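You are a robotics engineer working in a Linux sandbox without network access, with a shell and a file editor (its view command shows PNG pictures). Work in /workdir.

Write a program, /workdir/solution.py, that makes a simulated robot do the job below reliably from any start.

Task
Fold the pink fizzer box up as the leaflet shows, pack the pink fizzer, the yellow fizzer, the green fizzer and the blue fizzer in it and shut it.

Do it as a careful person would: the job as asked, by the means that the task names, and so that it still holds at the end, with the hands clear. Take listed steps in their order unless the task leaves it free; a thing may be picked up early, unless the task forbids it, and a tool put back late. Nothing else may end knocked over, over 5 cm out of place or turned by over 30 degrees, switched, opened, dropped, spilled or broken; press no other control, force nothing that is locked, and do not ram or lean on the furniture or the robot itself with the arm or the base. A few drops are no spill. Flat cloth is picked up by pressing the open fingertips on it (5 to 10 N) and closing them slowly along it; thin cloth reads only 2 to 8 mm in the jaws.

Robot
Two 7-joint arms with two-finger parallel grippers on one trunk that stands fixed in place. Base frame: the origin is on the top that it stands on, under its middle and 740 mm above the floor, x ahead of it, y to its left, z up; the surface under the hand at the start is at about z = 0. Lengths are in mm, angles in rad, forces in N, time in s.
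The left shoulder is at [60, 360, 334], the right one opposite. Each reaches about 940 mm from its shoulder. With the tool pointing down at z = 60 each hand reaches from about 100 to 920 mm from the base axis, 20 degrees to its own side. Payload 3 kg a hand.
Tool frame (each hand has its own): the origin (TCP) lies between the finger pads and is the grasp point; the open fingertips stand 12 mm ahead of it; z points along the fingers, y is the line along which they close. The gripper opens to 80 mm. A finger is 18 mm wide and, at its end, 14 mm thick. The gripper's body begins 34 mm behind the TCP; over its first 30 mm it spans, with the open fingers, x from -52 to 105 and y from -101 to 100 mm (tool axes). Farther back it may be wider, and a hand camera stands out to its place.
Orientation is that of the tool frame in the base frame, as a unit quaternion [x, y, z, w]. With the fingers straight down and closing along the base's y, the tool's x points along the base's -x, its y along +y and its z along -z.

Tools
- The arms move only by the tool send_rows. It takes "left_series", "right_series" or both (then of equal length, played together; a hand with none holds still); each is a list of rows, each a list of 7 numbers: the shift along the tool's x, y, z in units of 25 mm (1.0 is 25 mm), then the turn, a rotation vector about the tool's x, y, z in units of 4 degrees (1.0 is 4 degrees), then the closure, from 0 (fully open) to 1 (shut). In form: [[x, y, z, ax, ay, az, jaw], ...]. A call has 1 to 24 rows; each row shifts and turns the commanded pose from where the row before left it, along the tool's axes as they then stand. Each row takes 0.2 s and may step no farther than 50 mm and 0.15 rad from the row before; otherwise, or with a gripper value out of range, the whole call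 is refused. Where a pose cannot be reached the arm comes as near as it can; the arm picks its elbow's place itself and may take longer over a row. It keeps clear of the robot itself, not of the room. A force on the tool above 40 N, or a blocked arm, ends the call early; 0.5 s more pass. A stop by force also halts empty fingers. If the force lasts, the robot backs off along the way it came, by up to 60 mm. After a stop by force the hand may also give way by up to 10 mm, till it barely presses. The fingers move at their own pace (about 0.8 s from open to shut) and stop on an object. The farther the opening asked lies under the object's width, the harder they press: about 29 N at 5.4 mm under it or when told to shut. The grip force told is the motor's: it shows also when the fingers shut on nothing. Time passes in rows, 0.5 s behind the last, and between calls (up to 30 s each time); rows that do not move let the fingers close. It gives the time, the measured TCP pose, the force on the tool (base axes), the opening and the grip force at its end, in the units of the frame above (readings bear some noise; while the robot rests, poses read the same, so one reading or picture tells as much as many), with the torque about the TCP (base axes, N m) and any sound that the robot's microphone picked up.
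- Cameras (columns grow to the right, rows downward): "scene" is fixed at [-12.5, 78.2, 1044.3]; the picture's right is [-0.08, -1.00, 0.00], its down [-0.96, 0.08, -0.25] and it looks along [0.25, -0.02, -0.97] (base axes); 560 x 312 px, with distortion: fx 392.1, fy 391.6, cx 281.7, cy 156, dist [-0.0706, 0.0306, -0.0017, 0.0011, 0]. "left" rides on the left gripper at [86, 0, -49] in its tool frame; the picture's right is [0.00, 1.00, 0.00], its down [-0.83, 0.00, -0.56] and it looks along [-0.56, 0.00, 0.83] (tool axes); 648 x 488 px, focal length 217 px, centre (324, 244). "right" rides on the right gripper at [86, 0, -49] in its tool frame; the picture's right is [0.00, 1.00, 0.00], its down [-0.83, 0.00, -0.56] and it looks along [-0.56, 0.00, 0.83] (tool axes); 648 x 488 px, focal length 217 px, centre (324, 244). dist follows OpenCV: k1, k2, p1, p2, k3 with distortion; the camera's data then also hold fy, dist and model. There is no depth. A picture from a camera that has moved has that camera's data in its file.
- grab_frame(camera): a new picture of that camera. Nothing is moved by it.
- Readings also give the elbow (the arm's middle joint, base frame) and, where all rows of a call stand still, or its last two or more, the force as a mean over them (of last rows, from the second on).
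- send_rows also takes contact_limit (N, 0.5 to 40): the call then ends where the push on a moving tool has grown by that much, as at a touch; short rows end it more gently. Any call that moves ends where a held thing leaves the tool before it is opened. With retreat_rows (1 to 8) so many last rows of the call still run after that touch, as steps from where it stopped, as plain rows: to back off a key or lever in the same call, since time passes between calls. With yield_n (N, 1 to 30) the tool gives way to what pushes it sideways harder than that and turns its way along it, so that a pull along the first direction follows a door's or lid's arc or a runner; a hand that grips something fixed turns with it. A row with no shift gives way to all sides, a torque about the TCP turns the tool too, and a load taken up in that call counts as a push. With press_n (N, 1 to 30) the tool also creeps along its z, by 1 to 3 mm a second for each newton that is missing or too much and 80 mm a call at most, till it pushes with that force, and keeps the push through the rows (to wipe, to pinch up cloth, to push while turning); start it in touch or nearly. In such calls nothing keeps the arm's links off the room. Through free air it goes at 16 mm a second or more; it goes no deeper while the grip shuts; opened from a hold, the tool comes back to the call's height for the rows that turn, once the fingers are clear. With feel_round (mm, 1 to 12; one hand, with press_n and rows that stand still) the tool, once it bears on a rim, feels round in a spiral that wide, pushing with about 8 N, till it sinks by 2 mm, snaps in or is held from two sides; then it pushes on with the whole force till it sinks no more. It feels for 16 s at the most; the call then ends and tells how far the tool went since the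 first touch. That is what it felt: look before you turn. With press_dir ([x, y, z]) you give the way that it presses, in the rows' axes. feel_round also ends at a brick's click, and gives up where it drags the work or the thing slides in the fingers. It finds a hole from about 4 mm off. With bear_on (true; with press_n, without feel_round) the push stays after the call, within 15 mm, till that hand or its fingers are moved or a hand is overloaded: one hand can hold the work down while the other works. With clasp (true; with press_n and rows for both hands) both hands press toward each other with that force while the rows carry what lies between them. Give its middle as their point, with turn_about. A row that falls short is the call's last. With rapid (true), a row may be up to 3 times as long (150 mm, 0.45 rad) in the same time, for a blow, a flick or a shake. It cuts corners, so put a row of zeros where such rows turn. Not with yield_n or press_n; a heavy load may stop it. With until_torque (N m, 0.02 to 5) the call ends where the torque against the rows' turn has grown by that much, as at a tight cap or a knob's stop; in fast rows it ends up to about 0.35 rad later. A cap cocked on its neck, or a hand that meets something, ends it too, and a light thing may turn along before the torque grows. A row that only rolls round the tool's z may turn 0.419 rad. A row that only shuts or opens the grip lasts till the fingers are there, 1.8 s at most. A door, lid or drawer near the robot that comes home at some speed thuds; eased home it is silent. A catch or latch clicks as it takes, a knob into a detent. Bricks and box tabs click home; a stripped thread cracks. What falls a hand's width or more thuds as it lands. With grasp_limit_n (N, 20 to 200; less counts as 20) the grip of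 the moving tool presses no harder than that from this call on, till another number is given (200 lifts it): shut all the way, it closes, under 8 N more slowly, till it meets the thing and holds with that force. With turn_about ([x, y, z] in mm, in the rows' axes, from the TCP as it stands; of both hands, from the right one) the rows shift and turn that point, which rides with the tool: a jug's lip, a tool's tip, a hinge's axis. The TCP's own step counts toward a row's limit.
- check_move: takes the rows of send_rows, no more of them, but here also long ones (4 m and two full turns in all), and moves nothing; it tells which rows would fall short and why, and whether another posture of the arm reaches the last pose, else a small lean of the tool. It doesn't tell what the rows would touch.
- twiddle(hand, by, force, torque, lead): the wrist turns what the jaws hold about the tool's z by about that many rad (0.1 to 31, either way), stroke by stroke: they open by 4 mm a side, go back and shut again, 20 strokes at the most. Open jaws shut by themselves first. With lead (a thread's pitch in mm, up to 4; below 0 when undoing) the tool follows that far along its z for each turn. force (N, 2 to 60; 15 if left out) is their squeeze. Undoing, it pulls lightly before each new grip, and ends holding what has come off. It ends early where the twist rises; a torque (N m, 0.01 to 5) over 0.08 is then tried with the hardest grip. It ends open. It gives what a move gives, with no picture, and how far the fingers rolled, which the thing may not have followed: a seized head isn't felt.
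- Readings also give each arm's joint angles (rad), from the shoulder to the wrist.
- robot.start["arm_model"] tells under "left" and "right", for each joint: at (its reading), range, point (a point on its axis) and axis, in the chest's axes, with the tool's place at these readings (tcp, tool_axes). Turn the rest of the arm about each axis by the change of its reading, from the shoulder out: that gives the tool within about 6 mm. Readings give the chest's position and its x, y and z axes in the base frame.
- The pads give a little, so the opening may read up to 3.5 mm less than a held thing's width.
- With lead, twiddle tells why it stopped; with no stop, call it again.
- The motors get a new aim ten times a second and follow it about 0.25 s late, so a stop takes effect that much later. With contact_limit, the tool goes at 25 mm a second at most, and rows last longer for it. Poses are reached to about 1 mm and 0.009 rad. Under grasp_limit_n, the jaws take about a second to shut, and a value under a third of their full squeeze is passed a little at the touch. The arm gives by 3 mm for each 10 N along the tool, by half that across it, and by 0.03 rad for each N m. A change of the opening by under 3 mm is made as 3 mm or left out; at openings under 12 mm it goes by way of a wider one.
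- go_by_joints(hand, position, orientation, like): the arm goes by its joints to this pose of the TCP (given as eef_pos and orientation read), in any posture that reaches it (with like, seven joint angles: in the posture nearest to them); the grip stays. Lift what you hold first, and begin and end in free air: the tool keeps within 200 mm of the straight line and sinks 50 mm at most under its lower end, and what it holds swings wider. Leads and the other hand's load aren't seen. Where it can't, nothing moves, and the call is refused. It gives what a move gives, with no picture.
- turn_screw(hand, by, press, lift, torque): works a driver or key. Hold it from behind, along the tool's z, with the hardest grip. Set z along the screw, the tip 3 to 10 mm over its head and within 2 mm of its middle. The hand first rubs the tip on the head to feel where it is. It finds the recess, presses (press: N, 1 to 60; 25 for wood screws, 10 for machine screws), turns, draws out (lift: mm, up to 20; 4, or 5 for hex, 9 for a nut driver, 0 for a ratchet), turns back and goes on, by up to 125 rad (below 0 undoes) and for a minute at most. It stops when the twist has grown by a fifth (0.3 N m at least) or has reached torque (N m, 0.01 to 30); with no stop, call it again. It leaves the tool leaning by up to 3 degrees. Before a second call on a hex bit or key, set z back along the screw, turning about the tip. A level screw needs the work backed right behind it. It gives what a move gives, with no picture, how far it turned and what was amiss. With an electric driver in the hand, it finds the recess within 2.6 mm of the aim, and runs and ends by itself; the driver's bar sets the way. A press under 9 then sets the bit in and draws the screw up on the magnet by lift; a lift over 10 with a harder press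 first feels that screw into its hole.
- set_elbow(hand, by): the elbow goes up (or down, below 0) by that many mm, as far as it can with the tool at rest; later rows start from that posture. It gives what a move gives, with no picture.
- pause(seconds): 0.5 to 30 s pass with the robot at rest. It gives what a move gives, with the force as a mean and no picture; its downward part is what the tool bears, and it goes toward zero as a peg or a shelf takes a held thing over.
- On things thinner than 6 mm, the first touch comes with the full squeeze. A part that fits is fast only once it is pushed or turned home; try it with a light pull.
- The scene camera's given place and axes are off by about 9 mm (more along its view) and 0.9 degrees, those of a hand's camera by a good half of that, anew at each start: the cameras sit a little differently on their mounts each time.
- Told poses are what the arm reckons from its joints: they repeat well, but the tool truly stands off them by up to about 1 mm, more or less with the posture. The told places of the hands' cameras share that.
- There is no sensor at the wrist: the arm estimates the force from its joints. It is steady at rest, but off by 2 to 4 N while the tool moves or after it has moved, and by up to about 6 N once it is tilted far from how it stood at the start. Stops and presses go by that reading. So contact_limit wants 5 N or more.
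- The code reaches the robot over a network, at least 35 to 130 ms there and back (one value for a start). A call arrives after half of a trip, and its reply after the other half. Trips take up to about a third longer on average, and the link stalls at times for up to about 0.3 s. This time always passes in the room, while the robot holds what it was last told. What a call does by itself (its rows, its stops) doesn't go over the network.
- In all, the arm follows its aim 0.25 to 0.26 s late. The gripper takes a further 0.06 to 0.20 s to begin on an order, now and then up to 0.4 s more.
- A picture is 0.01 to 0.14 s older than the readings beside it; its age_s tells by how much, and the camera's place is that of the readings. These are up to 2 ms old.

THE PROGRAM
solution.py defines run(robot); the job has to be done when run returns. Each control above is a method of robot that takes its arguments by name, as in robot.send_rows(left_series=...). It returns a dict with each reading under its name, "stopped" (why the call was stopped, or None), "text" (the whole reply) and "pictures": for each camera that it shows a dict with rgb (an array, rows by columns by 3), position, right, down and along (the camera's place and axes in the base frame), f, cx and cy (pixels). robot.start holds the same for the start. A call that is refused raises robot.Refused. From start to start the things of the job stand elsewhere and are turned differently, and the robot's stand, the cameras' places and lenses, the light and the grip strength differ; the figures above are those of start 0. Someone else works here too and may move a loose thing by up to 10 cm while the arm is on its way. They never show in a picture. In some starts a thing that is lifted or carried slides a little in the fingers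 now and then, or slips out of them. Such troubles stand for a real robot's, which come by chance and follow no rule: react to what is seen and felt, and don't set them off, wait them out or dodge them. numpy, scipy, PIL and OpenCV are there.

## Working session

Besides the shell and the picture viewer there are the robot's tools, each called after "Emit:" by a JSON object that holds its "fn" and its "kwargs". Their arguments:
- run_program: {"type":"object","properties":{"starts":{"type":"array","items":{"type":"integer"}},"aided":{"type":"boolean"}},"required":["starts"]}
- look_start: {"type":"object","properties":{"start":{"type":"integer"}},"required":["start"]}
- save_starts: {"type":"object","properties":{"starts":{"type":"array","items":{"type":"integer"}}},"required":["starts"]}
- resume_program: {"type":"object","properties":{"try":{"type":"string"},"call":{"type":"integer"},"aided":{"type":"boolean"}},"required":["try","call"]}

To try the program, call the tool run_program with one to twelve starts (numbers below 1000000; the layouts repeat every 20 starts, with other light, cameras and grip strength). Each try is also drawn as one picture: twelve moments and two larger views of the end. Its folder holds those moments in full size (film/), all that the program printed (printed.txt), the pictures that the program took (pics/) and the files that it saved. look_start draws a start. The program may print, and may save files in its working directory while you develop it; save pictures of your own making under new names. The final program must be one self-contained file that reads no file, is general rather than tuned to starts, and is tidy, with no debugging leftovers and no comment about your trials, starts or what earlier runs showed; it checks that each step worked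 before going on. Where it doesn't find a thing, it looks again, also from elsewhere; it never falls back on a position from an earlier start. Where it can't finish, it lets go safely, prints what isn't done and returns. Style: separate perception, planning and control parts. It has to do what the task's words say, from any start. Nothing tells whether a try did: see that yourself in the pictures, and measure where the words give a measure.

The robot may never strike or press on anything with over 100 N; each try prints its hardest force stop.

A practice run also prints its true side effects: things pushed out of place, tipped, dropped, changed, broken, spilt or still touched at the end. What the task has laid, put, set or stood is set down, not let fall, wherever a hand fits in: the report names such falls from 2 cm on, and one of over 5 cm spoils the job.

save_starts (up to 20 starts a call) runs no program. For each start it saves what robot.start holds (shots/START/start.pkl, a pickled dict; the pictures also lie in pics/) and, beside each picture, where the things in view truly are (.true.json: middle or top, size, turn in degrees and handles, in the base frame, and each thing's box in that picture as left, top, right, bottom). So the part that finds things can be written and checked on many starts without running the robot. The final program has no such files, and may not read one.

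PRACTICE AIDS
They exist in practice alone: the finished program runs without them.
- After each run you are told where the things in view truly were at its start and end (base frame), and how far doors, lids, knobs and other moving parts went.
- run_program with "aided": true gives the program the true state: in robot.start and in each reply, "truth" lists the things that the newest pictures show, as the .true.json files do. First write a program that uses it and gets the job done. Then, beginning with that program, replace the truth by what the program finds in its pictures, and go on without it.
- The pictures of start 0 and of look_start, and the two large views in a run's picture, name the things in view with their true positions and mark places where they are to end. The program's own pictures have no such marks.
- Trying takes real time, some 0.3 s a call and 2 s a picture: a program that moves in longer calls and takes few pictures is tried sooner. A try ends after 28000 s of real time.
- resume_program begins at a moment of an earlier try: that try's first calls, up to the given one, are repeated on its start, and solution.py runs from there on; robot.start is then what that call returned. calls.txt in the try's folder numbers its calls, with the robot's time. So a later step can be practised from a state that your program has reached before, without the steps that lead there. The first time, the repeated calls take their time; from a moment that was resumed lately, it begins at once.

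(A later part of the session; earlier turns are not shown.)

View /workdir/runs/128_start200/film.png

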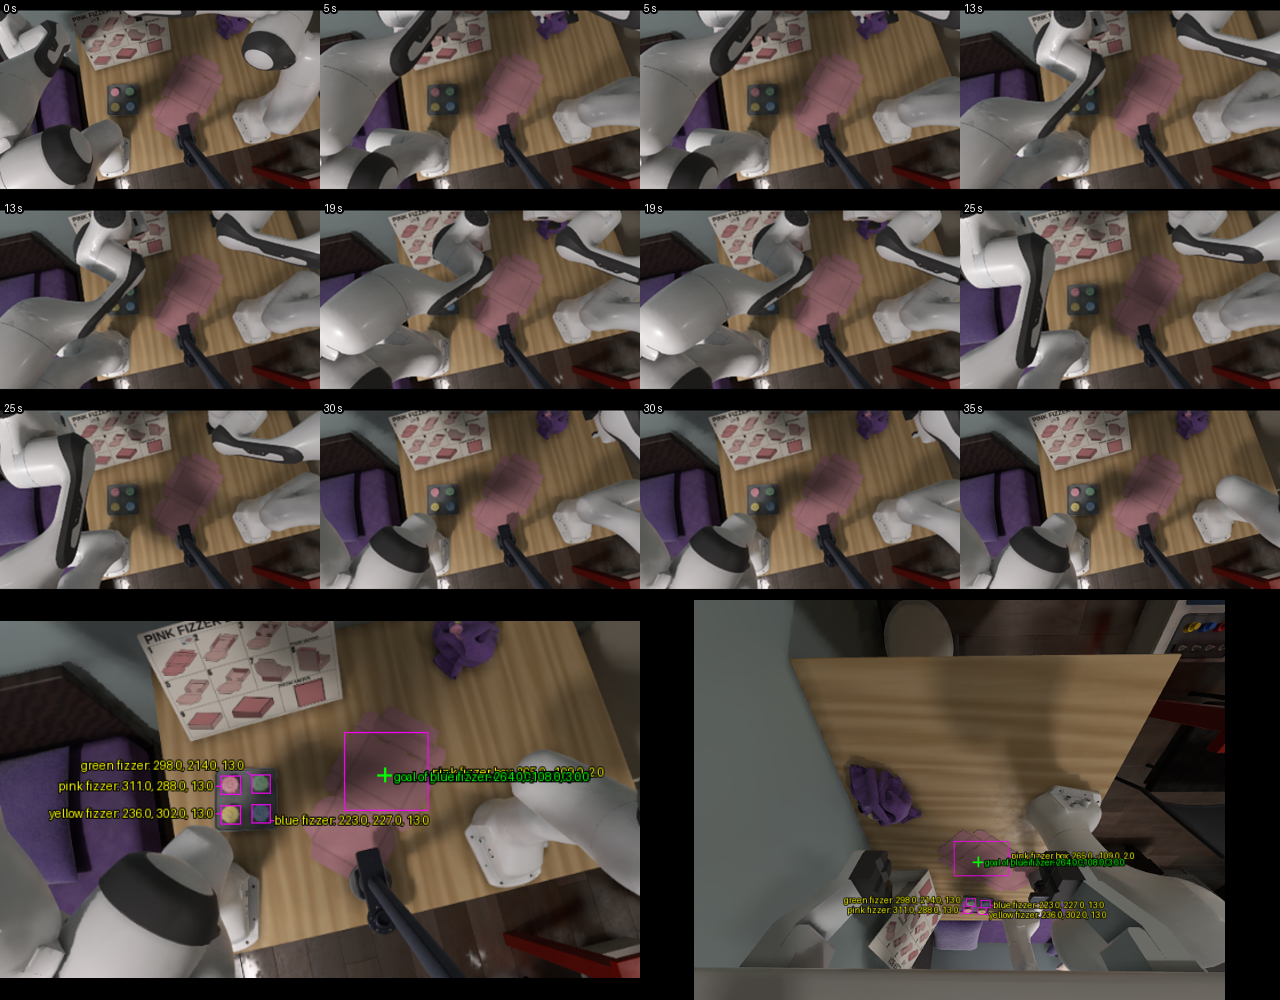

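View /workdir/runs/128_start208/film.png

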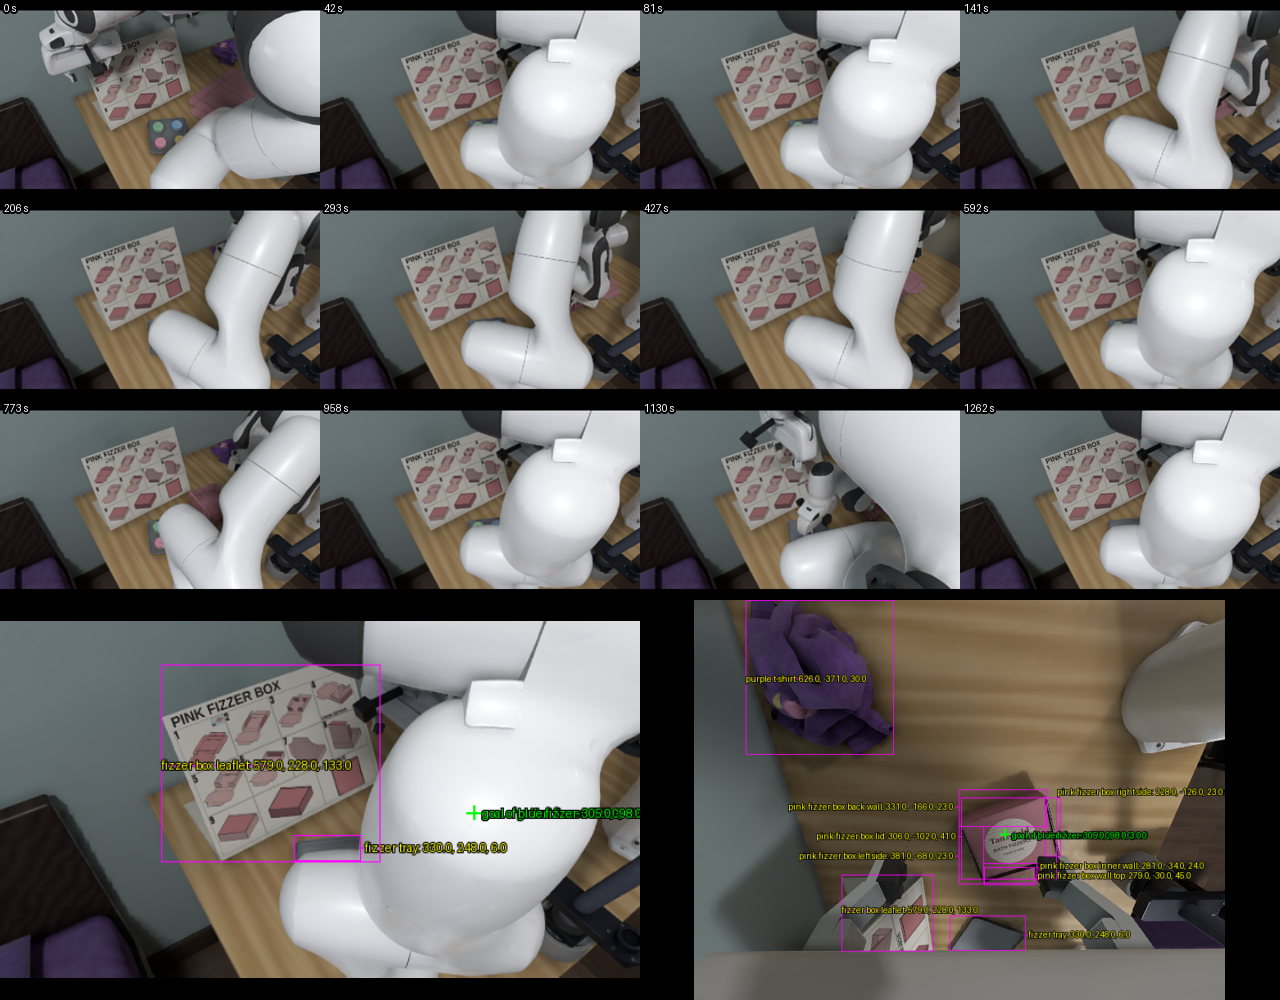

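```bash
cd /workdir && ls runs/128_start200 runs/128_start200/pics && cat runs/128_start200/calls.txt | cut -c1-150 && grep -n "not all found" solution.py && sed -n 2056,2249p solution.py; cat dev/t4.py
```

```text
runs/128_start200:
calls.txt
film
film.png
pics
printed.txt
solution.py

runs/128_start200/pics:
000_left.json
000_left.png
000_right.json
000_right.png
000_scene.json
000_scene.png
005_left.json
005_left.png
006_right.json
006_right.png
009_left.json
009_left.png
010_right.json
010_right.png
014_left.json
014_left.png
015_right.json
015_right.png
019_left.json
019_left.png
020_right.json
020_right.png
024_left.json
024_left.png
025_right.json
025_right.png
029_left.json
029_left.png
030_right.json
030_right.png
1 1.2 s send_rows
2 3.6 s go_by_joints
3 5.5 s go_by_joints
4 5.5 s grab_frame
5 5.6 s grab_frame
6 8.0 s go_by_joints
7 10.2 s go_by_joints
8 10.3 s grab_frame
9 10.4 s grab_frame
10 13.2 s go_by_joints
11 15.9 s go_by_joints
12 15.9 s grab_frame
13 16.1 s grab_frame
14 19.0 s go_by_joints
15 21.6 s go_by_joints
16 21.7 s grab_frame
17 21.8 s grab_frame
18 24.9 s go_by_joints
19 26.6 s go_by_joints
20 26.6 s grab_frame
21 26.8 s grab_frame
22 30.4 s go_by_joints
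23 32.6 s go_by_joints
24 32.7 s grab_frame
25 32.8 s grab_frame
26 35.3 s send_rows
2139:        raise Trouble("the flat box, the leaflet and the four fizzers were not all found")

MOST_TRIES, MOST_MOVES = 7, 40


def folding_stages():
    """The stages in the leaflet's order. Within a stage, a group of steps comes after the groups before it."""
    sides = [FoldAgainstStop(f"{word} side", f"{OTHER[word]} side", (148, 81, 72), (320, -188, 176), (320, -180, 2))
             for word in HANDS]
    wings = [FoldAgainstStop(f"{word} lid wing", f"{OTHER[word]} lid wing", (161, 88, 87), (322, 0, 175))
             for word in HANDS]
    flap = FoldAgainstStop("lid flap", "front wall", (96, 62, 40), (345, -60, 190))
    return {"the sides are not folded up": [sides],
            "the ears are not turned in": [FoldEar.choices()],
            "the front wall is not latched": [[RaiseWall("front wall", word) for word in HANDS],
                                              [RollFront(word) for word in HANDS]],
            "the lid's wings and flap are not folded": [wings + [flap]]}


class Job:
    def __init__(self, robot):
        self.drive, self.planner, self.eyes = Drive(robot), Planner(robot.start), Eyes()
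        self.tries, self.set_down, self.false_alarm = Counter(), set(), False

    def travel(self, goals):
        """Takes the arms through free air to `goals`, by another route where one is refused."""
        barred = []
        for _ in range(8):
            moves, gap = self.planner.route(self.drive.postures(), goals, barred)
            if gap < -8:
                hand, shift = self.planner.way_out(self.drive.postures(), goals)
                with suppress(Halted):
                    self.drive.move({hand: [self.drive.aims[hand].moved(*shift)]}, step=25)
                barred = []
                continue
            try:
                for hand, pose, posture in moves:
                    self.drive.by_joints(hand, pose, posture)
                return
            except Halted:
                barred.append(pose)
        raise Trouble("there is no clear way for the arms")

    def climb(self, rises):
        shifts = self.planner.way_up(self.drive.postures(), rises)
        paths = {hand: [self.drive.aims[hand].moved(*shifts[hand]).opened(WIDE)] for hand in HANDS}
        try:
            self.drive.move(paths, step=30)
        except Halted:
            for hand in HANDS:
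                with suppress(Halted):
                    self.drive.move({hand: paths[hand]}, step=30)

    def let_go(self):
        """Opens the fingers wherever they may be pinching the card."""
        aims = self.drive.aims
        with suppress(Halted):
            self.drive.move({hand: [aim.opened(max(aim.width, 30))] for hand, aim in aims.items()})

    def rise(self):
        """Takes the hands straight up out of the box, then apart to the travel height."""
        aims = self.drive.aims
        if min(aim.p[2] for aim in aims.values()) < 70:
            with suppress(Halted):
                self.drive.move({hand: [aims[hand].raised_to(75)] for hand in HANDS}, step=25)
        for _ in range(3):
            rises = {hand: max(0, TRAVEL_HEIGHT - aims[hand].p[2]) for hand in HANDS}
            if max(rises.values()) > 15:
                self.climb(rises)

    def views_from(self, poses):
        self.travel({hand: (pose, self.planner.easy_posture(hand, pose)) for hand, pose in poses.items()})
        return [self.eyes.view(hand, self.drive.picture(hand)) for hand in HANDS]

    def survey(self):
        """Looks the table over from several sides, and from farther out if something is missing."""
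        with suppress(Halted):
            self.drive.move({hand: [self.drive.aims[hand].raised_to(350)] for hand in HANDS})
        views = [view for poses in SURVEY for view in self.views_from(poses)]
        for poses in (WATCH, ASIDE, AWAY):
            views += self.views_from(poses)
            if self.eyes.survey(views):
                self.planner.set_obstacles(self.eyes.obstacles)
                return
        raise Trouble("the flat box, the leaflet and the four fizzers were not all found")

    def look(self, expected, fizzers):
        """Finds the box again, and the fizzers if asked; from elsewhere too where that isn't sure."""
        self.rise()
        views, found = [], False
        for poses in (WATCH, *SURVEY, ASIDE, AWAY):
            views += self.views_from(poses)
            if not found:
                box, sureness = self.eyes.find_box(views, expected)
                found = sureness > (0.88 if len(views) < 8 else 0.65)
                if found:
                    self.eyes.move_box(box)
            if found and (not fizzers or self.eyes.find_fizzers(views)):
                self.planner.set_obstacles(self.eyes.obstacles)
                return
        raise Trouble(f"{'a fizzer' if found else 'the box'} was not found again")

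    def attempt(self, step):
        """Brings the hands to a step, plays it unless the box has been moved, and looks at what came of it."""
        box, roles = self.eyes.box, step.roles(self.eyes.box)
        cast = next(filter(None, (self.planner.cast(box.frame, roles, spare) for spare in (0, 0.8, -0.7))), None)
        expected, alarm = box, False
        if not cast:
            raise Trouble(f"the arms have no room for {step.title}")
        try:
            self.travel(goals_of(cast))
            hands = [Hand(self.drive, course.hand, box.frame @ role.frame, course.manner)
                     for course, role in zip(cast, roles)]
            together({hand: [role.keys[0].raised_to(90)] for hand, role in zip(hands, roles)}, step=25)
            if isinstance(step, Pack):
                self.set_down.discard(step.colour)
            elif not self.false_alarm:
                alarm = not self.eyes.box_has_stayed([self.eyes.view(hand.name, hand.picture()) for hand in hands])
            if not alarm:
                expected = step.outcome(box)
                step.play(box, *hands)
            if isinstance(step, Pack):
                self.set_down.add(step.colour)
        except Trouble as trouble:
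            print(f"While {step.title}: {trouble}")
            if re.search("out of reach|blocked|no clear way", str(trouble)):
                self.planner.failed += [course for course in cast[:len(roles)]
                                        if f"{OTHER[course.hand]} hand" not in str(trouble)]
            self.let_go()
        self.look(expected, isinstance(step, Pack) or isinstance(step, RaiseWall) and not step.front)
        self.false_alarm = alarm and apart(box.place, self.eyes.box.place) < 4

    def uncover(self):
        """Frees the blank of cloth that it would otherwise drag along."""
        for again in (False, True, True):
            step, obstacles = Uncover.needed(self.eyes.box, self.eyes.fixed, again), self.eyes.obstacles
            if not step:
                return
            cloth = np.linalg.norm(obstacles - self.eyes.box.frame.apply(step.spot.p), axis=1) < 170
            self.planner.set_obstacles(obstacles[~cloth])
            self.attempt(step)
            self.survey()

    def work_off(self, due_steps):
        """Does steps, sliding the box to where there is room for them, until none is due."""
        for _ in range(MOST_MOVES):
            steps = due_steps()
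            if not steps:
                return
            step = plan_move(self.planner, self.eyes.box, steps, (Drag, Shove))
            self.tries[step.title] += step in steps
            if self.tries[step.title] > MOST_TRIES:
                break
            self.attempt(step)
        raise Trouble(f"{step.title} did not work")

    def first_due(self, groups):
        due = [[step for step in group if step.due(self.eyes.box, self.tries[step.title])] for group in groups]
        return next(filter(None, due), [])

    def due_packing(self):
        """A fizzer in the box comes first if it is in the way or was not set down there."""
        inside = [colour for colour in COLOURS if self.eyes.box.holds(self.eyes.fizzers[colour])]
        for colour in inside:
            if colour not in self.set_down or colour in Pack.misplaced(self.eyes):
                steps = Pack.choices(self.eyes, self.planner, colour)
                if steps and self.tries[steps[0].title] < MOST_TRIES - 2:
                    return steps
        waiting = [colour for colour in COLOURS if colour not in inside]
        for spare, colour in itertools.product((0, -0.7), waiting):
            steps = Pack.choices(self.eyes, self.planner, colour, spare)
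            if steps:
                return steps
        if waiting:
            raise Trouble(f"no hand gets at the {waiting[0]} fizzer")
        return []


def run(robot):
    job = Job(robot)
    raise_lid, shut = [RaiseWall("back wall", word) for word in HANDS], [Shut(word) for word in HANDS]
    stages = {lack: partial(job.first_due, groups) for lack, groups in folding_stages().items()}
    stages["the fizzers are not all packed"] = lambda: job.first_due([raise_lid]) or job.due_packing()
    stages["the lid is not shut"] = partial(job.first_due, [raise_lid, shut])
    try:
        job.survey()
        job.uncover()
        for lack in list(stages):
            job.work_off(stages[lack])
            del stages[lack]
        print("The box is folded, packed and shut.")
    except Trouble as trouble:
        job.let_go()
        job.rise()
        print(f"Stopped, because {trouble}. Not done: {'; '.join(stages)}.")
exec(open('dev/env.py').read())
import json
def load(run):
    out=[]
    for f in sorted(glob.glob(f'runs/{run}/pics/*.json'),key=lambda f:int(os.path.basename(f).split('_')[0])):
        n,h=os.path.basename(f)[:-5].split('_')
        if int(n): out.append((int(n),h,{**json.load(open(f)),'rgb':cv2.imread(f[:-4]+'png')[...,::-1].copy()}))
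    return out
def surveyed(L):
    e=Eyes(); assert e.survey([e.view(h,p) for n,h,p in L]); return e
def fs(b): return ' '.join('%s=%.0f'%(k.replace(' ','_'),v) for k,v in b.folds.items() if abs(v)>2)
np.set_printoptions(precision=1,suppress=True)
```

```bash
cd /workdir && cat dev/env.py && grep -n "^class \|^def " solution.py | sed -n 1,200p | tr '\n' ';' | cut -c1-4000; echo; sed -n '/^class View/,/^class Planner/p' solution.py | head -420
```

```text
import glob,sys,os,pickle
os.environ['OPENBLAS_NUM_THREADS']='1'
os.chdir('/workdir'); sys.path.insert(0,'dev')
exec(compile(''.join(open(f).read() for f in sorted(glob.glob('src/[1-6]*.py')))+open('dev/shim.py').read().replace("open('log.txt','w')","sys.stdout").replace("'shots.pkl'","os.devnull").replace("'looks.pkl'","os.devnull"),'solution.py','exec'))
from lay import layout
def start(s): return pickle.load(open(f'shots/{s}/start.pkl','rb'))
def world(s):
    T=layout(s); P=Planner(start(s)); P.set_obstacles(true_obstacles(T)); t=T['pink fizzer box']
    return P,Box(*t['centre'][:2],t['yaw'])
class W:
    def __init__(s,st,f={}): s.st,s.f=st if isinstance(st,list) else [st],f
    def ok(s,P,b):
        b=b.folded(s.f); return any(P.cast(b.frame,t.roles(b),SP[0]) for t in s.st)
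def fmap(P,b,steps,fds,xs=range(480,239,-30),ys=range(90,-241,-30)):
    from multiprocessing import Pool
    global _cell
    FL=Floor(P.obstacles.data,b)
    def _cell(a):
        c=replace(b,x=a[0],y=a[2],yaw=a[1]+90)
        return '.' if FL.room[FL.cells(c.place)]<15 else '%x'%sum(2**i for i,s in enumerate(steps) if s.ok(P,c))
    with Pool(2) as p:
        for x in xs: print(x,*[''.join(p.map(_cell,[(x,fd,y) for y in ys])) for fd in fds])
def desc(c):
    return '--' if not c else '%s%s,%s/%d'%(c[0].hand[0],mn(c[0].manner),mn(c[1].manner),arm_gaps(c[0].spheres[2:],c[1].spheres[2:]).min())
def explain(P,b,roles): return [[len(P.courses(h,[b.frame@r.frame@k for k in r.keys],r.manners)) for h in HANDS] for r in roles]
SP=[2]
def why(P,hand,keys,manner):
    arm=P.arms[hand]; out=[]
    for k in [entry_over(hand,keys[0])]+keys:
        q=arm.postures(held(k,manner),90); n0=len(q)
        q=q[(abs(q[:,0]-.8)<1.7)&(abs(q[:,2])<1.3)&(abs(q[:,4])<1.75)]
        if not len(q): out.append('%d/0'%n0); continue
        m=arm.margin(q); r=P.clearance(arm.spheres(q)); i=np.argmax(np.minimum(m*100,r)); 
        j=np.argmin(np.minimum(q[i]-arm.limits[:,0],arm.limits[:,1]-q[i]))
        out.append('%d/%d m%.2f(j%d) r%.0f'%(n0,len(q),m[i],j+1,min(r[i],99)))
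    return out
class FakeDrive:
    reading={'time_s':0}
    def picture(s,c): return {}
def eyes_of(s):
    TRUTH.clear(); TRUTH.update(layout(s)); e=TrueEyes({}); e.look(FakeDrive()); return e
READY={n:90. for n in CREASES}|{'back wall':40,'lid':10,'lid flap':60}
def calls(run): return pickle.load(open(glob.glob(f'runs/{run}/calls.pkl')[0],'rb'))
def find(run,n):
    L=[l.split() for l in open(f'runs/{run}/calls.txt')]; return sum('grab' not in ' '.join(l) for l in L if l[0].isdigit() and 0<int(l[0])<=n)-1
def show(run,n,a=-2,b=2):
    C=calls(run); P,_=world(int(run.split('start')[1])%20); i0=find(run,n)
    for i in range(i0+a,min(len(C),i0+b)):
        k,kw,q,p=C[i]; S={h:P.arms[h].spheres(q[h]) for h in HANDS}
        D=np.linalg.norm(S['left'][:,None]-S['right'],axis=2)-Arm.RADII[:,None]-Arm.RADII; a=np.unravel_index(D.argmin(),D.shape)
        T=cKDTree(TRUNK); tr={h:(T.query(S[h])[0]-Arm.RADII)[3:] for h in HANDS}
        print(i-i0,k,''.join(x[0] for x in kw if 'series' in x) or kw.get('hand'),'gap %.0f'%D.min(),int(a[0]),int(a[1]),*['%s %s q%s tr%.0f(%d)'%(h[0],p[h][0].round().astype(int),np.array2string(q[h],precision=2),tr[h].min(),tr[h].argmin()+3) for h in HANDS])
def shots(run):
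    f=open(f'runs/{run}/shots.pkl','rb'); out=[]
    while True:
        try: out.append(pickle.load(f))
        except EOFError: return out
def boxof(T):
    TRUTH.clear(); TRUTH.update(T); return true_box()
def rgb(s): return cv2.imdecode(s['pic']['rgb'],1)
def sheet(ims,cols,w,labels=None,out='w/a.png'):
    ims=[cv2.resize(np.ascontiguousarray(m if m.ndim==3 else np.dstack([m]*3)),(w,int(m.shape[0]*w/m.shape[1])),interpolation=cv2.INTER_AREA if w<m.shape[1] else cv2.INTER_CUBIC) for m in ims]
    for m,l in zip(ims,labels or []): cv2.putText(m,str(l),(4,14),0,0.45,(255,255,0),1)
    ims+=[0*ims[0]]*(-len(ims)%cols)
    cv2.imwrite(out,np.vstack([np.hstack(ims[i:i+cols]) for i in range(0,len(ims),cols)])[...,::-1])
def proj(pic,P):
    d=np.asarray(P,float)-pic['position']; z=d@pic['along']; return np.stack([d@pic['right'],d@pic['down']],-1)/z[...,None]*pic['f']+(pic['cx'],pic['cy'])
def crop(s,im=None,size=500,m=12):
    p=proj(s['pic'],boxof(s['truth']).edge_points(20)).clip(0,(648,488)); c=(p.min(0)+p.max(0))/2; h=np.ptp(p,axis=0).max()/2+m
    k=size/2/h; M=np.array([[k,0,size/2-k*c[0]],[0,k,size/2-k*c[1]]])
    return cv2.warpAffine(rgb(s) if im is None else im,M,(size,size),flags=cv2.INTER_CUBIC),M
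def exact(T):
    "the true box, its place refined from the panels' rounded middles"
    b=boxof(T); 
    if max(map(abs,b.folds.values()))>1: return b
    mid={'lid':(0,186),'lid flap':(0,272.7),'front wall':(0,-95.5),'back wall':(0,95.5),'left side':(-103.2,0),'right side':(103.2,0),'wall top':(0,-120.5)}
    P=[((0,0),T['pink fizzer box']['centre'][:2])]+[(m,T['pink fizzer box '+n]['centre'][:2]) for n,m in mid.items() if 'pink fizzer box '+n in T]
    f=lambda v:np.concatenate([on_table(*v).apply((*m,0))[:2]-c for m,c in P])
    return b.placed(least_squares(f,b.place,loss='cauchy').x)
def view(s,M=None): return View(s['hand'],{**s['pic'],'rgb':rgb(s)},M[s['hand']] if M else Pose())
def states(run): return pickle.load(open(f'runs/{run}/states.pkl','rb'))
def eyes_at(run,n):
    S=states(run)[n]; e=Eyes(); e.mounts={h:Pose(*m) for h,m in S['mounts'].items()}; e.box=Box(*S['box']); e.tray_rim,e.fixed,e.fizzers=S['tray_rim'],S['fixed'],dict(S['fizzers'])
    e.unsure=set(); P=Planner(start(int(run.split('start')[1])%20)); P.set_obstacles(e.obstacles); return e,P
def plan(obst,boxes,extra=(),k=.4):
    im=np.full((int(900*k),int(1500*k),3),255,np.uint8); px=lambda p:(int((800-p[1])*k),int((800-p[0])*k))
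    for p in obst: cv2.circle(im,px(p),1,(0,0,0) if p[2]<70 else (170,170,170),-1)
    for p in extra: cv2.circle(im,px(p),1,(255,0,0),-1)
    for i,b in enumerate(boxes):
        c=[(220,0,0),(0,160,0),(0,0,255),(200,150,0),(200,0,200),(0,180,180)][i%6]
        for p in b.edge_points(4): im[min(px(p)[1],len(im)-1),px(p)[0]]=c
    return im
def drift(run):
    "aim minus measured after each call, with the call's number"
    C=calls(run); L=[int(l.split()[0]) for l in open(f'runs/{run}/calls.txt') if l.split()[0].isdigit() and 'grab' not in l and int(l.split()[0])>0]
    halts={int(x) for x in re.findall(r'HALT n=(\d+)',open(f'runs/{run}/log.txt').read())}; aim=None; out=[]
    for n,(k,kw,q,p,*_) in zip(L,C):
        if aim is None or n in halts: aim={h:Pose(*p[h]) for h in HANDS}
        elif 'position' in kw: aim[kw['hand']]=Pose(kw['position'],Rotation.from_quat(kw['orientation']).as_matrix())
        else:
            for h in HANDS:
                for r in kw.get(h+'_series',[]): aim[h]=aim[h]@Pose(np.array(r[:3])*25,turn(np.array(r[3:6]),4))
        out.append((n,k,kw.get('hand'),{h:aim[h].p-p[h][0] for h in HANDS},{h:p[h][0] for h in HANDS},{h:np.degrees(np.linalg.norm(spin_between(aim[h],Pose(*p[h])))) for h in HANDS}))
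    return out
import json
def pics(run,a=1,b=10**6):
    out=[]
    for f in sorted(glob.glob(f'runs/{run}/pics/*.json'),key=lambda f:int(os.path.basename(f).split('_')[0])):
        n,h=os.path.basename(f)[:-5].split('_')
        if a<=int(n)<=b and h!='scene': out.append((int(n),h,{**json.load(open(f)),'rgb':cv2.imread(f[:-4]+'png')[...,::-1].copy()}))
    return out
def around_pt(pic,c,r=170,size=420,gain=1.6):
    p=proj(pic,np.array(c,float)); h=r*pic['f']/np.linalg.norm(np.subtract(c,pic['position'])); k=size/2/h
    im=cv2.warpAffine(pic['rgb'],np.array([[k,0,size/2-k*p[0]],[0,k,size/2-k*p[1]]]),(size,size),flags=cv2.INTER_CUBIC)
    return np.uint8((im*gain).clip(0,255))
33:def cosd(angle):;37:def sind(angle):;41:def wrap(angle):;45:def heading(azimuth):;49:def turn(axis, angle):;53:class Pose:;83:def spin_between(start, goal):;88:def on_table(x, y, yaw):;92:def apart(places, *others):;98:def tool_at(point, camera=0.0, pitch=0.0, roll=0.0, width=None, touch=(0, 0, TIP)):;109:def _beads(link, start, end, radius, count):;113:class Arm:;234:def ring(centre, radius, step=20):;253:class Panel:;271:def _blank():;307:class Box:;375:def blurred(image, sigma):;379:def disc(radius):;383:def mount_from(error):;388:class View:;418:def _faces():;435:class Patch:;482:def misfit(patches, box):;487:def descend(residuals, values, steps, rounds):;498:def calibrate(views, box):;528:class Ground:;558:def search_box(views, box, yaws):;578:class Fit:;625:def settled(views, guesses):;634:def fit_box(views, guesses):;651:def agreement(views, box):;663:def has_slid(before, after):;675:def find_fizzer(views, colour, grid, weights):;700:def find_tray(views, near):;710:def find_leaflet(views):;729:def find_clutter(views, things, blank):;746:class Eyes:;839:class Trouble(Exception):;843:def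 manners(spins=(0, 180), leans=(0,)):;849:def held(pose, manner):;853:def entry_over(hand, pose, alone):;863:class Role:;873:class Course:;884:def goals_of(cast):;888:def arm_gaps(first, second, hand_gap=np.inf):;903:class Planner:;1065:def plan_grasps(planner, centre, around, rim, spare):;1090:class Floor:;1150:def plan_slide(planner, floor, box, steps, slides, spare, patience):;1192:def plan_move(planner, box, steps, kinds):;1213:class Halted(Trouble):;1217:def row_between(start, goal):;1223:class Drive:;1311:class Hand:;1376:def together(paths, **options):;1391:def pad_at(x, z, roll=3.0, width=WIDE):;1396:def back_at(x, z, roll=0.0, width=WIDE):;1401:def flanks_at(x, z, lean=14.0, width=60.0):;1406:def finger_at(x, y, z, lean):;1411:def set_down(hand, pose):;1417:def pinch_at(y, pitch=0.0, width=0.0):;1422:def take_wall(hand, pinch):;1433:def leave_wall(hand):;1439:class Uncover:;1486:class Shove:;1534:class Drag:;1574:class FoldAgainstStop:;1699:class FoldEar:;1747:class RaiseWall:;1809:class RollFront:;1896:class Pack:;1994:class Shut:;2060:def folding_stages():;2074:class Job:;2233:def run(robot):;

class View:
    """A picture, sorted into the table's wood, the box's card and other things."""

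    def __init__(self, hand, picture, mount=Pose()):
        self.hand, self.focus, self.centre = hand, picture["f"], np.array([picture["cx"], picture["cy"]])
        self.told = Pose(picture["position"], np.transpose([picture[axis] for axis in ("right", "down", "along")]))
        self.camera = self.told @ mount
        self.rgb = blurred(picture["rgb"], 0.6)
        tint = self.rgb / (self.rgb.mean(2, keepdims=True) + 6)
        pink, warm = blurred(tint @ PINK, 1.2), blurred(tint @ WARM, 1.2)
        wood = (abs(pink) < 0.1) & (warm > 0.27)
        card = (pink >= 0.1) & (pink < 0.75) & (warm > 0.05)
        self.other = cv2.dilate(cv2.erode(np.uint8(~wood & ~card), disc(3)), disc(6))
        cast, warmth = np.median(np.r_[pink[wood], 0]), np.median(np.r_[warm[wood], 0.5])
        self.wood = np.float32((abs(pink - cast) < 0.075) & (warm > 0.7 * warmth))
        self.pink, self.warm = np.float32(tint @ PINK - cast), warm
        # A tint bleeds into dark pixels. Measured against the nearby card's light instead, it keeps its edges.
        light, weight = self.rgb.mean(2) + 6, self.pink.clip(0.04, 0.3) ** 3
        self.card = self.pink * light * blurred(weight, 1.5) / blurred(light * weight, 1.5)

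    def project(self, points):
        local = self.camera.inverse().apply(points)
        return local[..., :2] / np.maximum(local[..., 2:], 5) * self.focus + self.centre

    def sample(self, image, grid, outside=0.0):
        """What an image of this view holds at a grid of points."""
        return cv2.remap(image, self.project(grid).astype(np.float32), None, cv2.INTER_LINEAR,
                         borderValue=(outside,) * 3)


def _faces():
    """Each face of each panel: the panel's index, six corners, the normal, and its shade when upright."""
    faces = []
    for index, panel in enumerate(BLANK.values()):
        low, high = (np.pad(panel.outline, ((0, 0), (0, 1)), constant_values=z) for z in (0, CARD))
        hinges = [panel] + [other for other in BLANK.values() if BLANK.get(other.parent) is panel]
        sides = [(low, -UP, 105), (high, UP, 125)]
        for i in range(len(low)):
            normal = np.cross(low[i] - low[i - 1], UP)
            creased = any(abs(hinge.frame.inverse().apply(low[[i - 1, i]])[:, 0]).max() < 1 for hinge in hinges)
            sides.append((np.array([low[i - 1], low[i], high[i], high[i - 1]]),
                          normal / np.linalg.norm(normal), 100 if creased else 25))
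        faces += [(index, np.pad(corners, ((0, 6 - len(corners)), (0, 0)), "edge"), normal, pink)
                  for corners, normal, pink in sides]
    return [np.array(column) for column in zip(*faces)]


class Patch:
    """The part of a view around the box, to be compared with drawings of the box."""

    PANELS, CORNERS, NORMALS, SHADES = _faces()

    def __init__(self, view, boxes, grain):
        """`grain` is the size in mm that a pixel should at least have on the box."""
        points = np.vstack([shape.edge_points(60) for box in boxes for shape in (box, Box(*box.place))])
        pixels, size = view.project(points), view.pink.shape[::-1]
        self.low = (pixels.min(0) - 30).clip(0, np.subtract(size, 40)).astype(int)
        high = (pixels.max(0) + 30).clip(self.low + 40, size).astype(int)
        zoom = min(1, np.linalg.norm(points - view.camera.p, axis=1).min() / view.focus / grain)
        self.view, self.size = view, np.rint((high - self.low) * zoom).astype(int)
        self.zoom = self.size / (high - self.low)
        pink, other = (cv2.resize(np.float32(image[self.low[1]:high[1], self.low[0]:high[0]]), self.size,
                                  interpolation=cv2.INTER_AREA) for image in (view.card, view.other))
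        self.known = other < 0.5
        level = np.median(np.r_[pink[self.known & (pink > 0.14)], 0.25])
        self.pink = blurred((pink / level).clip(-0.3, 1.5), 0.6)

    @classmethod
    def faces(cls, box):
        """The corners, normals and shades of the box's faces, the lowest first."""
        placements = box.placements().values()
        R = np.array([placement.R for placement in placements])[cls.PANELS]
        corners = (cls.CORNERS @ np.swapaxes(R, 1, 2)
                   + np.array([placement.p for placement in placements])[cls.PANELS, None])
        normals = (R @ cls.NORMALS[..., None])[..., 0]
        shades = cls.SHADES - (cls.SHADES - 100).clip(0) * normals[:, 2] ** 2
        order = np.argsort(corners[..., 2].max(1))
        return corners[order], normals[order], shades[order]

    def drawing(self, faces):
        corners, normals, shades = faces
        facing = ((self.view.camera.p - corners[:, 0]) * normals).sum(1) > 0
        pixels = (self.view.project(corners[facing]) - self.low + 0.5) * 3 * self.zoom - 0.5
        canvas = np.zeros(3 * self.size[::-1], np.uint8)
        for polygon, shade in zip(np.rint(16 * pixels).astype(np.int32), shades[facing]):
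            cv2.fillConvexPoly(canvas, polygon, shade, shift=4)
        return blurred(cv2.blur(canvas, (3, 3))[1::3, 1::3], 1.0) / 100
< truncated lines 205-238 >
...rain)
            error = descend(unlike, error, 0.3 * grain * spread * (1, 1, 2, 1, 1, 2), 5)
        unlike(error)
        seen = points[view.sample(view.other, points[None], 1)[0] == 0]
        sights.append((view, box.frame.inverse().apply(seen), view.project(seen)))

    def mounts(values):
        return dict(zip(HANDS, map(mount_from, values[3:].reshape(2, 6) * spread)))

    def offsets(values):
        for view in views:
            view.camera = view.told @ mounts(values)[view.hand]
        return np.concatenate([values[3:]] + [(view.project(on_table(*values[:3]).apply(seen)) - pixels).ravel()
                                              for view, seen, pixels in sights])

    values = least_squares(offsets, np.r_[box.place, np.zeros(12)]).x
    offsets(values)
    return box.placed(values[:3]), mounts(values)


class Ground:
    """Maps of the table seen from above, with x along their first axis."""

    LOW, HIGH = np.array([-100, -750]), np.array([900, 850])

    def __init__(self, cell):
        self.cell = cell
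        self.grid = np.dstack(np.meshgrid(*map(np.arange, self.LOW, self.HIGH, (cell, cell)), 0.0, indexing="ij"))

    def wood(self, views, height=0.0):
        """Where some view sees the bare table through a cell at this height."""
        return np.max([view.sample(view.wood, self.grid + height * UP) for view in views], 0)

    def match(self, layers, yaws, bias=0.0):
        """The place at which a pattern scores best, and that score.

        Each layer is a map and the pattern's points that are to lie on its high values.
        """
        rows, columns = self.grid.shape[:2]
        reach, best = 320 // self.cell, (-np.inf, None)
        layers = [(np.pad(np.float32(image), reach), np.array(points)) for image, points in layers]
        for yaw in yaws:
            score = sum(image[i:i + rows, j:j + columns] for image, points in layers for i, j in
                        np.rint(points[:, :2] @ turn(UP, -yaw)[:2, :2] / self.cell).astype(int) + reach)
            score = score / sum(len(points) for _, points in layers) + bias
            if score.max() > best[0]:
                best = score.max(), (*self.grid.reshape(-1, 3)[score.argmax(), :2], yaw)
        return best[::-1]


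def search_box(views, box, yaws):
    """The box at the place where its panels lie on pink, with wood all around."""
    ground, points = Ground(8), []
    for name, placement in box.placed((0, 0, 0)).placements().items():
        corners = np.pad(BLANK[name].outline, ((0, 0), (0, 1)))
        rim = np.vstack([corners, (corners + np.roll(corners, 1, 0)) / 2])
        points.append(placement.apply(0.8 * rim + 0.2 * corners.mean(0)))
    points, edges = np.vstack(points), box.placed((0, 0, 0)).edge_points(10)
    around = ring(points.mean(0), 300, 8)
    nearest = edges[cKDTree(edges[:, :2]).query(around[:, :2])[1]]
    around = nearest + 20 * (around - nearest) / np.linalg.norm((around - nearest)[:, :2], axis=1)[:, None]
    levels, layers = np.rint(points[:, 2] / 14) * 14, [(2 * ground.wood(views) - 1, around)]
    votes = [np.dstack([(view.pink / 0.08).clip(0, 2) - 1, np.ones_like(view.pink)]) * (view.other == 0)[..., None]
             for view in views]
    for level in np.unique(levels):
        total = sum(view.sample(np.float32(vote), ground.grid + level * UP) for view, vote in zip(views, votes))
        layers.append(((total[..., 0] + 0.02) / (total[..., 1] + 0.1), points[levels == level]))
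    return box.placed(ground.match(layers, yaws)[0])


class Fit:
    """Fits the box's place and folds to some views. What they don't show stays as in a guess."""

    STEPS = np.array([0.6, 0.6, 0.25] + [{"back wall": 0.3, "lid": 0.3, "front wall": 0.6}.get(name, 1.2)
                                         for name in CREASES])

    def __init__(self, patches, guess):
        self.patches, self.guess = patches, np.r_[guess.place, [guess.folds[name] for name in CREASES]]
        self.values = self.guess
        self.trust = [1.0 if "ear" in name and guess.folds[BLANK[name].parent] < 45 else 0.25 for name in CREASES]

    @staticmethod
    def box_of(values):
        return Box(*values[:3], dict(zip(CREASES, values[3:])))

    @property
    def box(self):
        return self.box_of(self.values)

    def residuals(self, values):
        change = (values - self.guess)[3:]
        doubt = self.trust * change / (1 + (change / 12) ** 2) ** 0.4
        return np.r_[misfit(self.patches, self.box_of(values)), np.float32(doubt),
                     np.float32(np.minimum(values[3:], 0))]

    def cost(self, values):
        return np.square(self.residuals(values)).sum()

    def settle(self, grain):
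        folds = self.values[3:]
        self.values = np.r_[descend(lambda place: self.residuals(np.r_[place, folds]), self.values[:3],
                                    grain * self.STEPS[:3], 4), folds]

    def refine(self, grain, rounds):
        self.values = descend(self.residuals, self.values, grain * self.STEPS, rounds)

    def sweep(self):
        """Tries each crease over its whole range, with the next panel following or not."""
        for i, name in enumerate(CREASES, 3):
            alone = np.eye(len(self.values))[i]
            onward = [0] * 3 + [BLANK[other].parent == name and BLANK[other].azimuth == BLANK[name].azimuth
                                for other in CREASES]
            self.values = min([self.values] + [self.values + (angle - self.values[i]) * way
                                               for way in np.unique([alone, alone - onward], axis=0)
                                               for angle in range(0, 113, 8)], key=self.cost)


def settled(views, guesses):
    """Rough fits of the guesses' places, the best first."""
    patches = [Patch(view, guesses, 3.5) for view in views]
    fits = [Fit(patches, guess) for guess in guesses]
    for fit in fits:
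        fit.settle(6)
    return sorted(fits, key=lambda fit: fit.cost(fit.values))


def fit_box(views, guesses):
    """The box that matches the views best, starting from the most promising guesses."""
    fits, fine = settled(views, guesses), [Patch(view, guesses, 1.2) for view in views]
    rivals = [fit for fit in fits if abs(fit.values - fits[0].values).max() > 10
              and fit.cost(fit.values) < 2 * fits[0].cost(fits[0].values)]
    fits = fits[:1] + rivals[:2]
    for fit in fits:
        for _ in range(2):
            fit.refine(3.5, 3)
            fit.sweep()
        fit.patches = fine
        fit.refine(1.5, 4)
    best = min(fits, key=lambda fit: fit.cost(fit.values))
    changed = abs(best.values - best.guess) > np.r_[0, 0, 0, 2 * Fit.STEPS[3:]]
    return Fit.box_of(np.where(changed, best.values, best.guess))


def agreement(views, box):
    """The share of the box's outline along which the views show pink inside and none outside."""
    confirmed = []
    for view in views:
        patch = Patch(view, [box], 2.0)
        inside = np.uint8(patch.drawing(Patch.faces(box)) > 0.5)
        outline = cv2.morphologyEx(cv2.morphologyEx(inside, cv2.MORPH_CLOSE, disc(3)), cv2.MORPH_GRADIENT, disc(1))
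        edge = (cv2.dilate(patch.pink, disc(3)) > 0.55) & (cv2.erode(patch.pink, disc(3)) < 0.45)
        confirmed += list(edge[(outline > 0) & patch.known])
    return sum(confirmed) / (len(confirmed) + 20)


def has_slid(before, after):
    """Whether the box, the largest pink thing in sight, has shifted between two views from the hand that holds it."""
    was, now = ((blurred(view.pink, 2) > 0.14) & (view.other == 0) for view in (before, after))
    things = ndimage.label(was)[0]
    was = np.uint8(things == np.bincount(things[was], minlength=1).argmax())
    changed = cv2.erode(np.uint8(was * after.wood + now * before.wood), disc(1)) * cv2.dilate(was, disc(14))
    return changed.sum() > 0.012 * was.sum()


TINTS = {"pink": (0.24, 0.28), "yellow": (-0.14, 0.48), "green": (-0.22, -0.05), "blue": (-0.03, -0.4)}


def find_fizzer(views, colour, grid, weights):
    """The point of a grid where a round top of this colour stands out most, and by how much.

    A view counts only where it looks down steeply; elsewhere the top can't be told from the side.
    """
    scores = []
    for view in views:
        steep = np.linalg.norm(grid - view.camera.p, axis=2) < 1.6 * (view.camera.p - grid)[..., 2]
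        unlike = ((view.pink - TINTS[colour][0]) / 0.11) ** 2 + ((view.warm - TINTS[colour][1]) / 0.27) ** 2
        likeness, light = (view.sample(np.float32(image), grid, np.nan)
                           for image in (1 / (1 + unlike**2), view.rgb.mean(2) + 6))
        top, cell = np.log(light * (0.2 + likeness)), grid[1, 0, 0] - grid[0, 0, 0]

        def around(image, radius):
            return np.array([np.roll(image, shift, (0, 1))
                             for shift in np.rint(ring(0, radius / cell)[:, :2]).astype(int)])

        rim = np.nan_to_num(around(top, FIZZER_RADIUS - 3) - around(top, FIZZER_RADIUS + 2))
        filled = np.nan_to_num(around(likeness, 13)).mean(0)
        score = np.tanh(rim / 0.15).mean(0) * (filled / 0.7).clip(0, 1) + 0.1 * rim.clip(-1, 1).mean(0)
        scores.append(score * steep)
    score = blurred(np.max(scores, 0), 0.7) * weights
    return grid.reshape(-1, 3)[score.argmax()], score.max()


def find_tray(views, near):
    """Points of the tray's rim, or none."""
    ground = Ground(4)
    edge = np.array([point for a in np.linspace(-1, 1, 29) for b in (-1, 1) for point in ((a, b, 0), (b, a, 0))])
    wood, straight = ground.wood(views, 9), edge[12:-12:3]
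    place, score = ground.match([(1 - wood, 76 * straight), (wood, 85 * straight)], range(0, 90, 3),
                                -1.0 * (np.linalg.norm(ground.grid - near, axis=2) > 160))
    return on_table(*place).apply(78 * edge + 11 * UP) if score > 0.8 else None


def find_leaflet(views):
    """Surface points of the leaflet, which stands like a tent beyond the box."""
    length, depth, height = LEAFLET
    ground = Ground(5)
    wood = ground.wood(views)
    paper = np.max([view.sample(view.rgb.mean(2) / view.rgb.mean() * view.other, ground.grid + 30 * UP)
                    for view in views], 0).clip(0, 1.2)

    def outline(outward):
        return ([(-outward, y) for y in np.linspace(10 - length / 2, length / 2 - 10, 12)]
                + [(x, side * (length / 2 + outward)) for x in range(10, 100, 20) for side in (1, -1)])

    place, score = ground.match([(wood, outline(6)), (1 - wood, outline(-6)), (paper, outline(-11)[:12])],
                                range(-60, 61, 2))
    points = [(x * depth, y * length, height * (1 - abs(2 * x - 1)))
              for x in np.linspace(0, 1, 41) for y in np.linspace(-0.51, 0.51, 30)]
    return on_table(*place).apply(points) if score > 0.8 else None


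def find_clutter(views, things, blank):
    """Surface points of the wall behind the table, and of what lies beside the known things or on the blank."""
    ground = Ground(6)
    wood = cv2.morphologyEx(np.uint8(ground.wood(views) > 0.5), cv2.MORPH_OPEN, disc(2))
    labels = ndimage.label(wood)[0]
    wood = np.uint8(labels == 1 + np.bincount(labels.ravel())[1:].argmax())
    table = cv2.erode(cv2.fillConvexPoly(0 * wood, cv2.convexHull(cv2.findNonZero(wood)), 1), disc(3))
    things, blank = (ndimage.binary_fill_holes(cKDTree(points[:, :2]).query(ground.grid[..., :2])[0] < 19)
                     for points in (things, blank))
    covered = np.min([view.sample(view.other, ground.grid, 1) for view in views], 0) > 0
    taken = np.uint8(table & (1 - wood) & ~things & (covered | ~blank) & (ground.grid[..., 0] > 170))
    depth = ndimage.distance_transform_edt(cv2.morphologyEx(taken, cv2.MORPH_OPEN, disc(2))) * ground.cell
    heaps = (ground.grid + np.minimum(10 + depth, 60)[..., None] * UP)[depth > 0]
    far = np.percentile((ground.grid[..., 0] * wood).max(0)[wood.any(0)], 75)
    return np.vstack([heaps, list(itertools.product([far], range(-700, 800, 25), range(0, 600, 25)))])


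class Eyes:
    """What is known of the things on the table."""

    def __init__(self):
        self.mounts = dict.fromkeys(HANDS, Pose())
        self.box = self.tray_rim = self.fixed = None
        self.fizzers = {}
        self.unsure = set(COLOURS)      # the fizzers that have to be seen again

    @property
    def obstacles(self):
        tray = np.linspace(self.tray_rim, self.tray_rim.mean(0), 5, endpoint=False)
        loose = [ring(centre, FIZZER_RADIUS) for centre in self.fizzers.values() if not self.box.holds(centre)]
        return np.vstack([self.fixed, *tray, *loose])

    def view(self, hand, picture):
        return View(hand, picture, self.mounts[hand])

    def survey(self, views):
        """Finds the flat blank, the cameras' mounts and all else. Tells whether that worked."""
        guesses = [search_box(views, Box(0, 0, 0), range(yaw, yaw + 180, 4)) for yaw in (90, 270)]
        box = settled(views, guesses)[0].box
        if agreement(views, box) < 0.4:
            return False
        self.box, self.mounts = calibrate(views, box)
        self.fixed = find_leaflet(views)
        if self.fixed is None or agreement(views, self.box) < 0.8 or not self.find_fizzers(views):
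            return False
        self.fixed = np.vstack([self.fixed, find_clutter(views, self.obstacles, self.box.edge_points(6))])
        return True

    def find_box(self, views, expected):
        """The box, which may be as expected, as it was or elsewhere, and how sure that is."""
        guesses = [expected, self.box]
        guesses += [search_box(views, box, box.yaw + np.arange(-72, 73, 4)) for box in guesses]
        box = fit_box(views, guesses)
        return box, agreement(views, box)

    def box_has_stayed(self, views):
        box = settled(views, [self.box])[0].box
        return apart(box.place, self.box.place) < 7 and agreement(views, box) > 0.6

    def sight(self, views, colour):
        """Notes a fizzer's centre if the views show it, on this side of the leaflet and the clutter.

        Less evidence will do near the place where it is thought to lie, most of all off the pink card.
        """
        grid = Ground(2).grid[80:380, 150:750] + (CARD + FIZZER_HEIGHT) * UP
        room = cKDTree(self.fixed[:, :2]).query(grid[..., :2], distance_upper_bound=15)[0] > 15
        weights = 1.0 * np.logical_and.accumulate(room)
        if colour in self.fizzers:
            centre = self.fizzers[colour]
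            weights[np.linalg.norm(grid - centre, axis=2) < 18] = (
                1.17 if colour == "pink" and self.box.holds(centre) else 1.35)
        top, score = find_fizzer(views, colour, grid, weights)
        if score > 0.92:
            self.fizzers[colour] = top - FIZZER_HEIGHT / 2 * UP
            self.unsure.discard(colour)

    def find_fizzers(self, views):
        """Notes the fizzers and the tray where the views show them. Tells whether all are known."""
        for colour in COLOURS:
```

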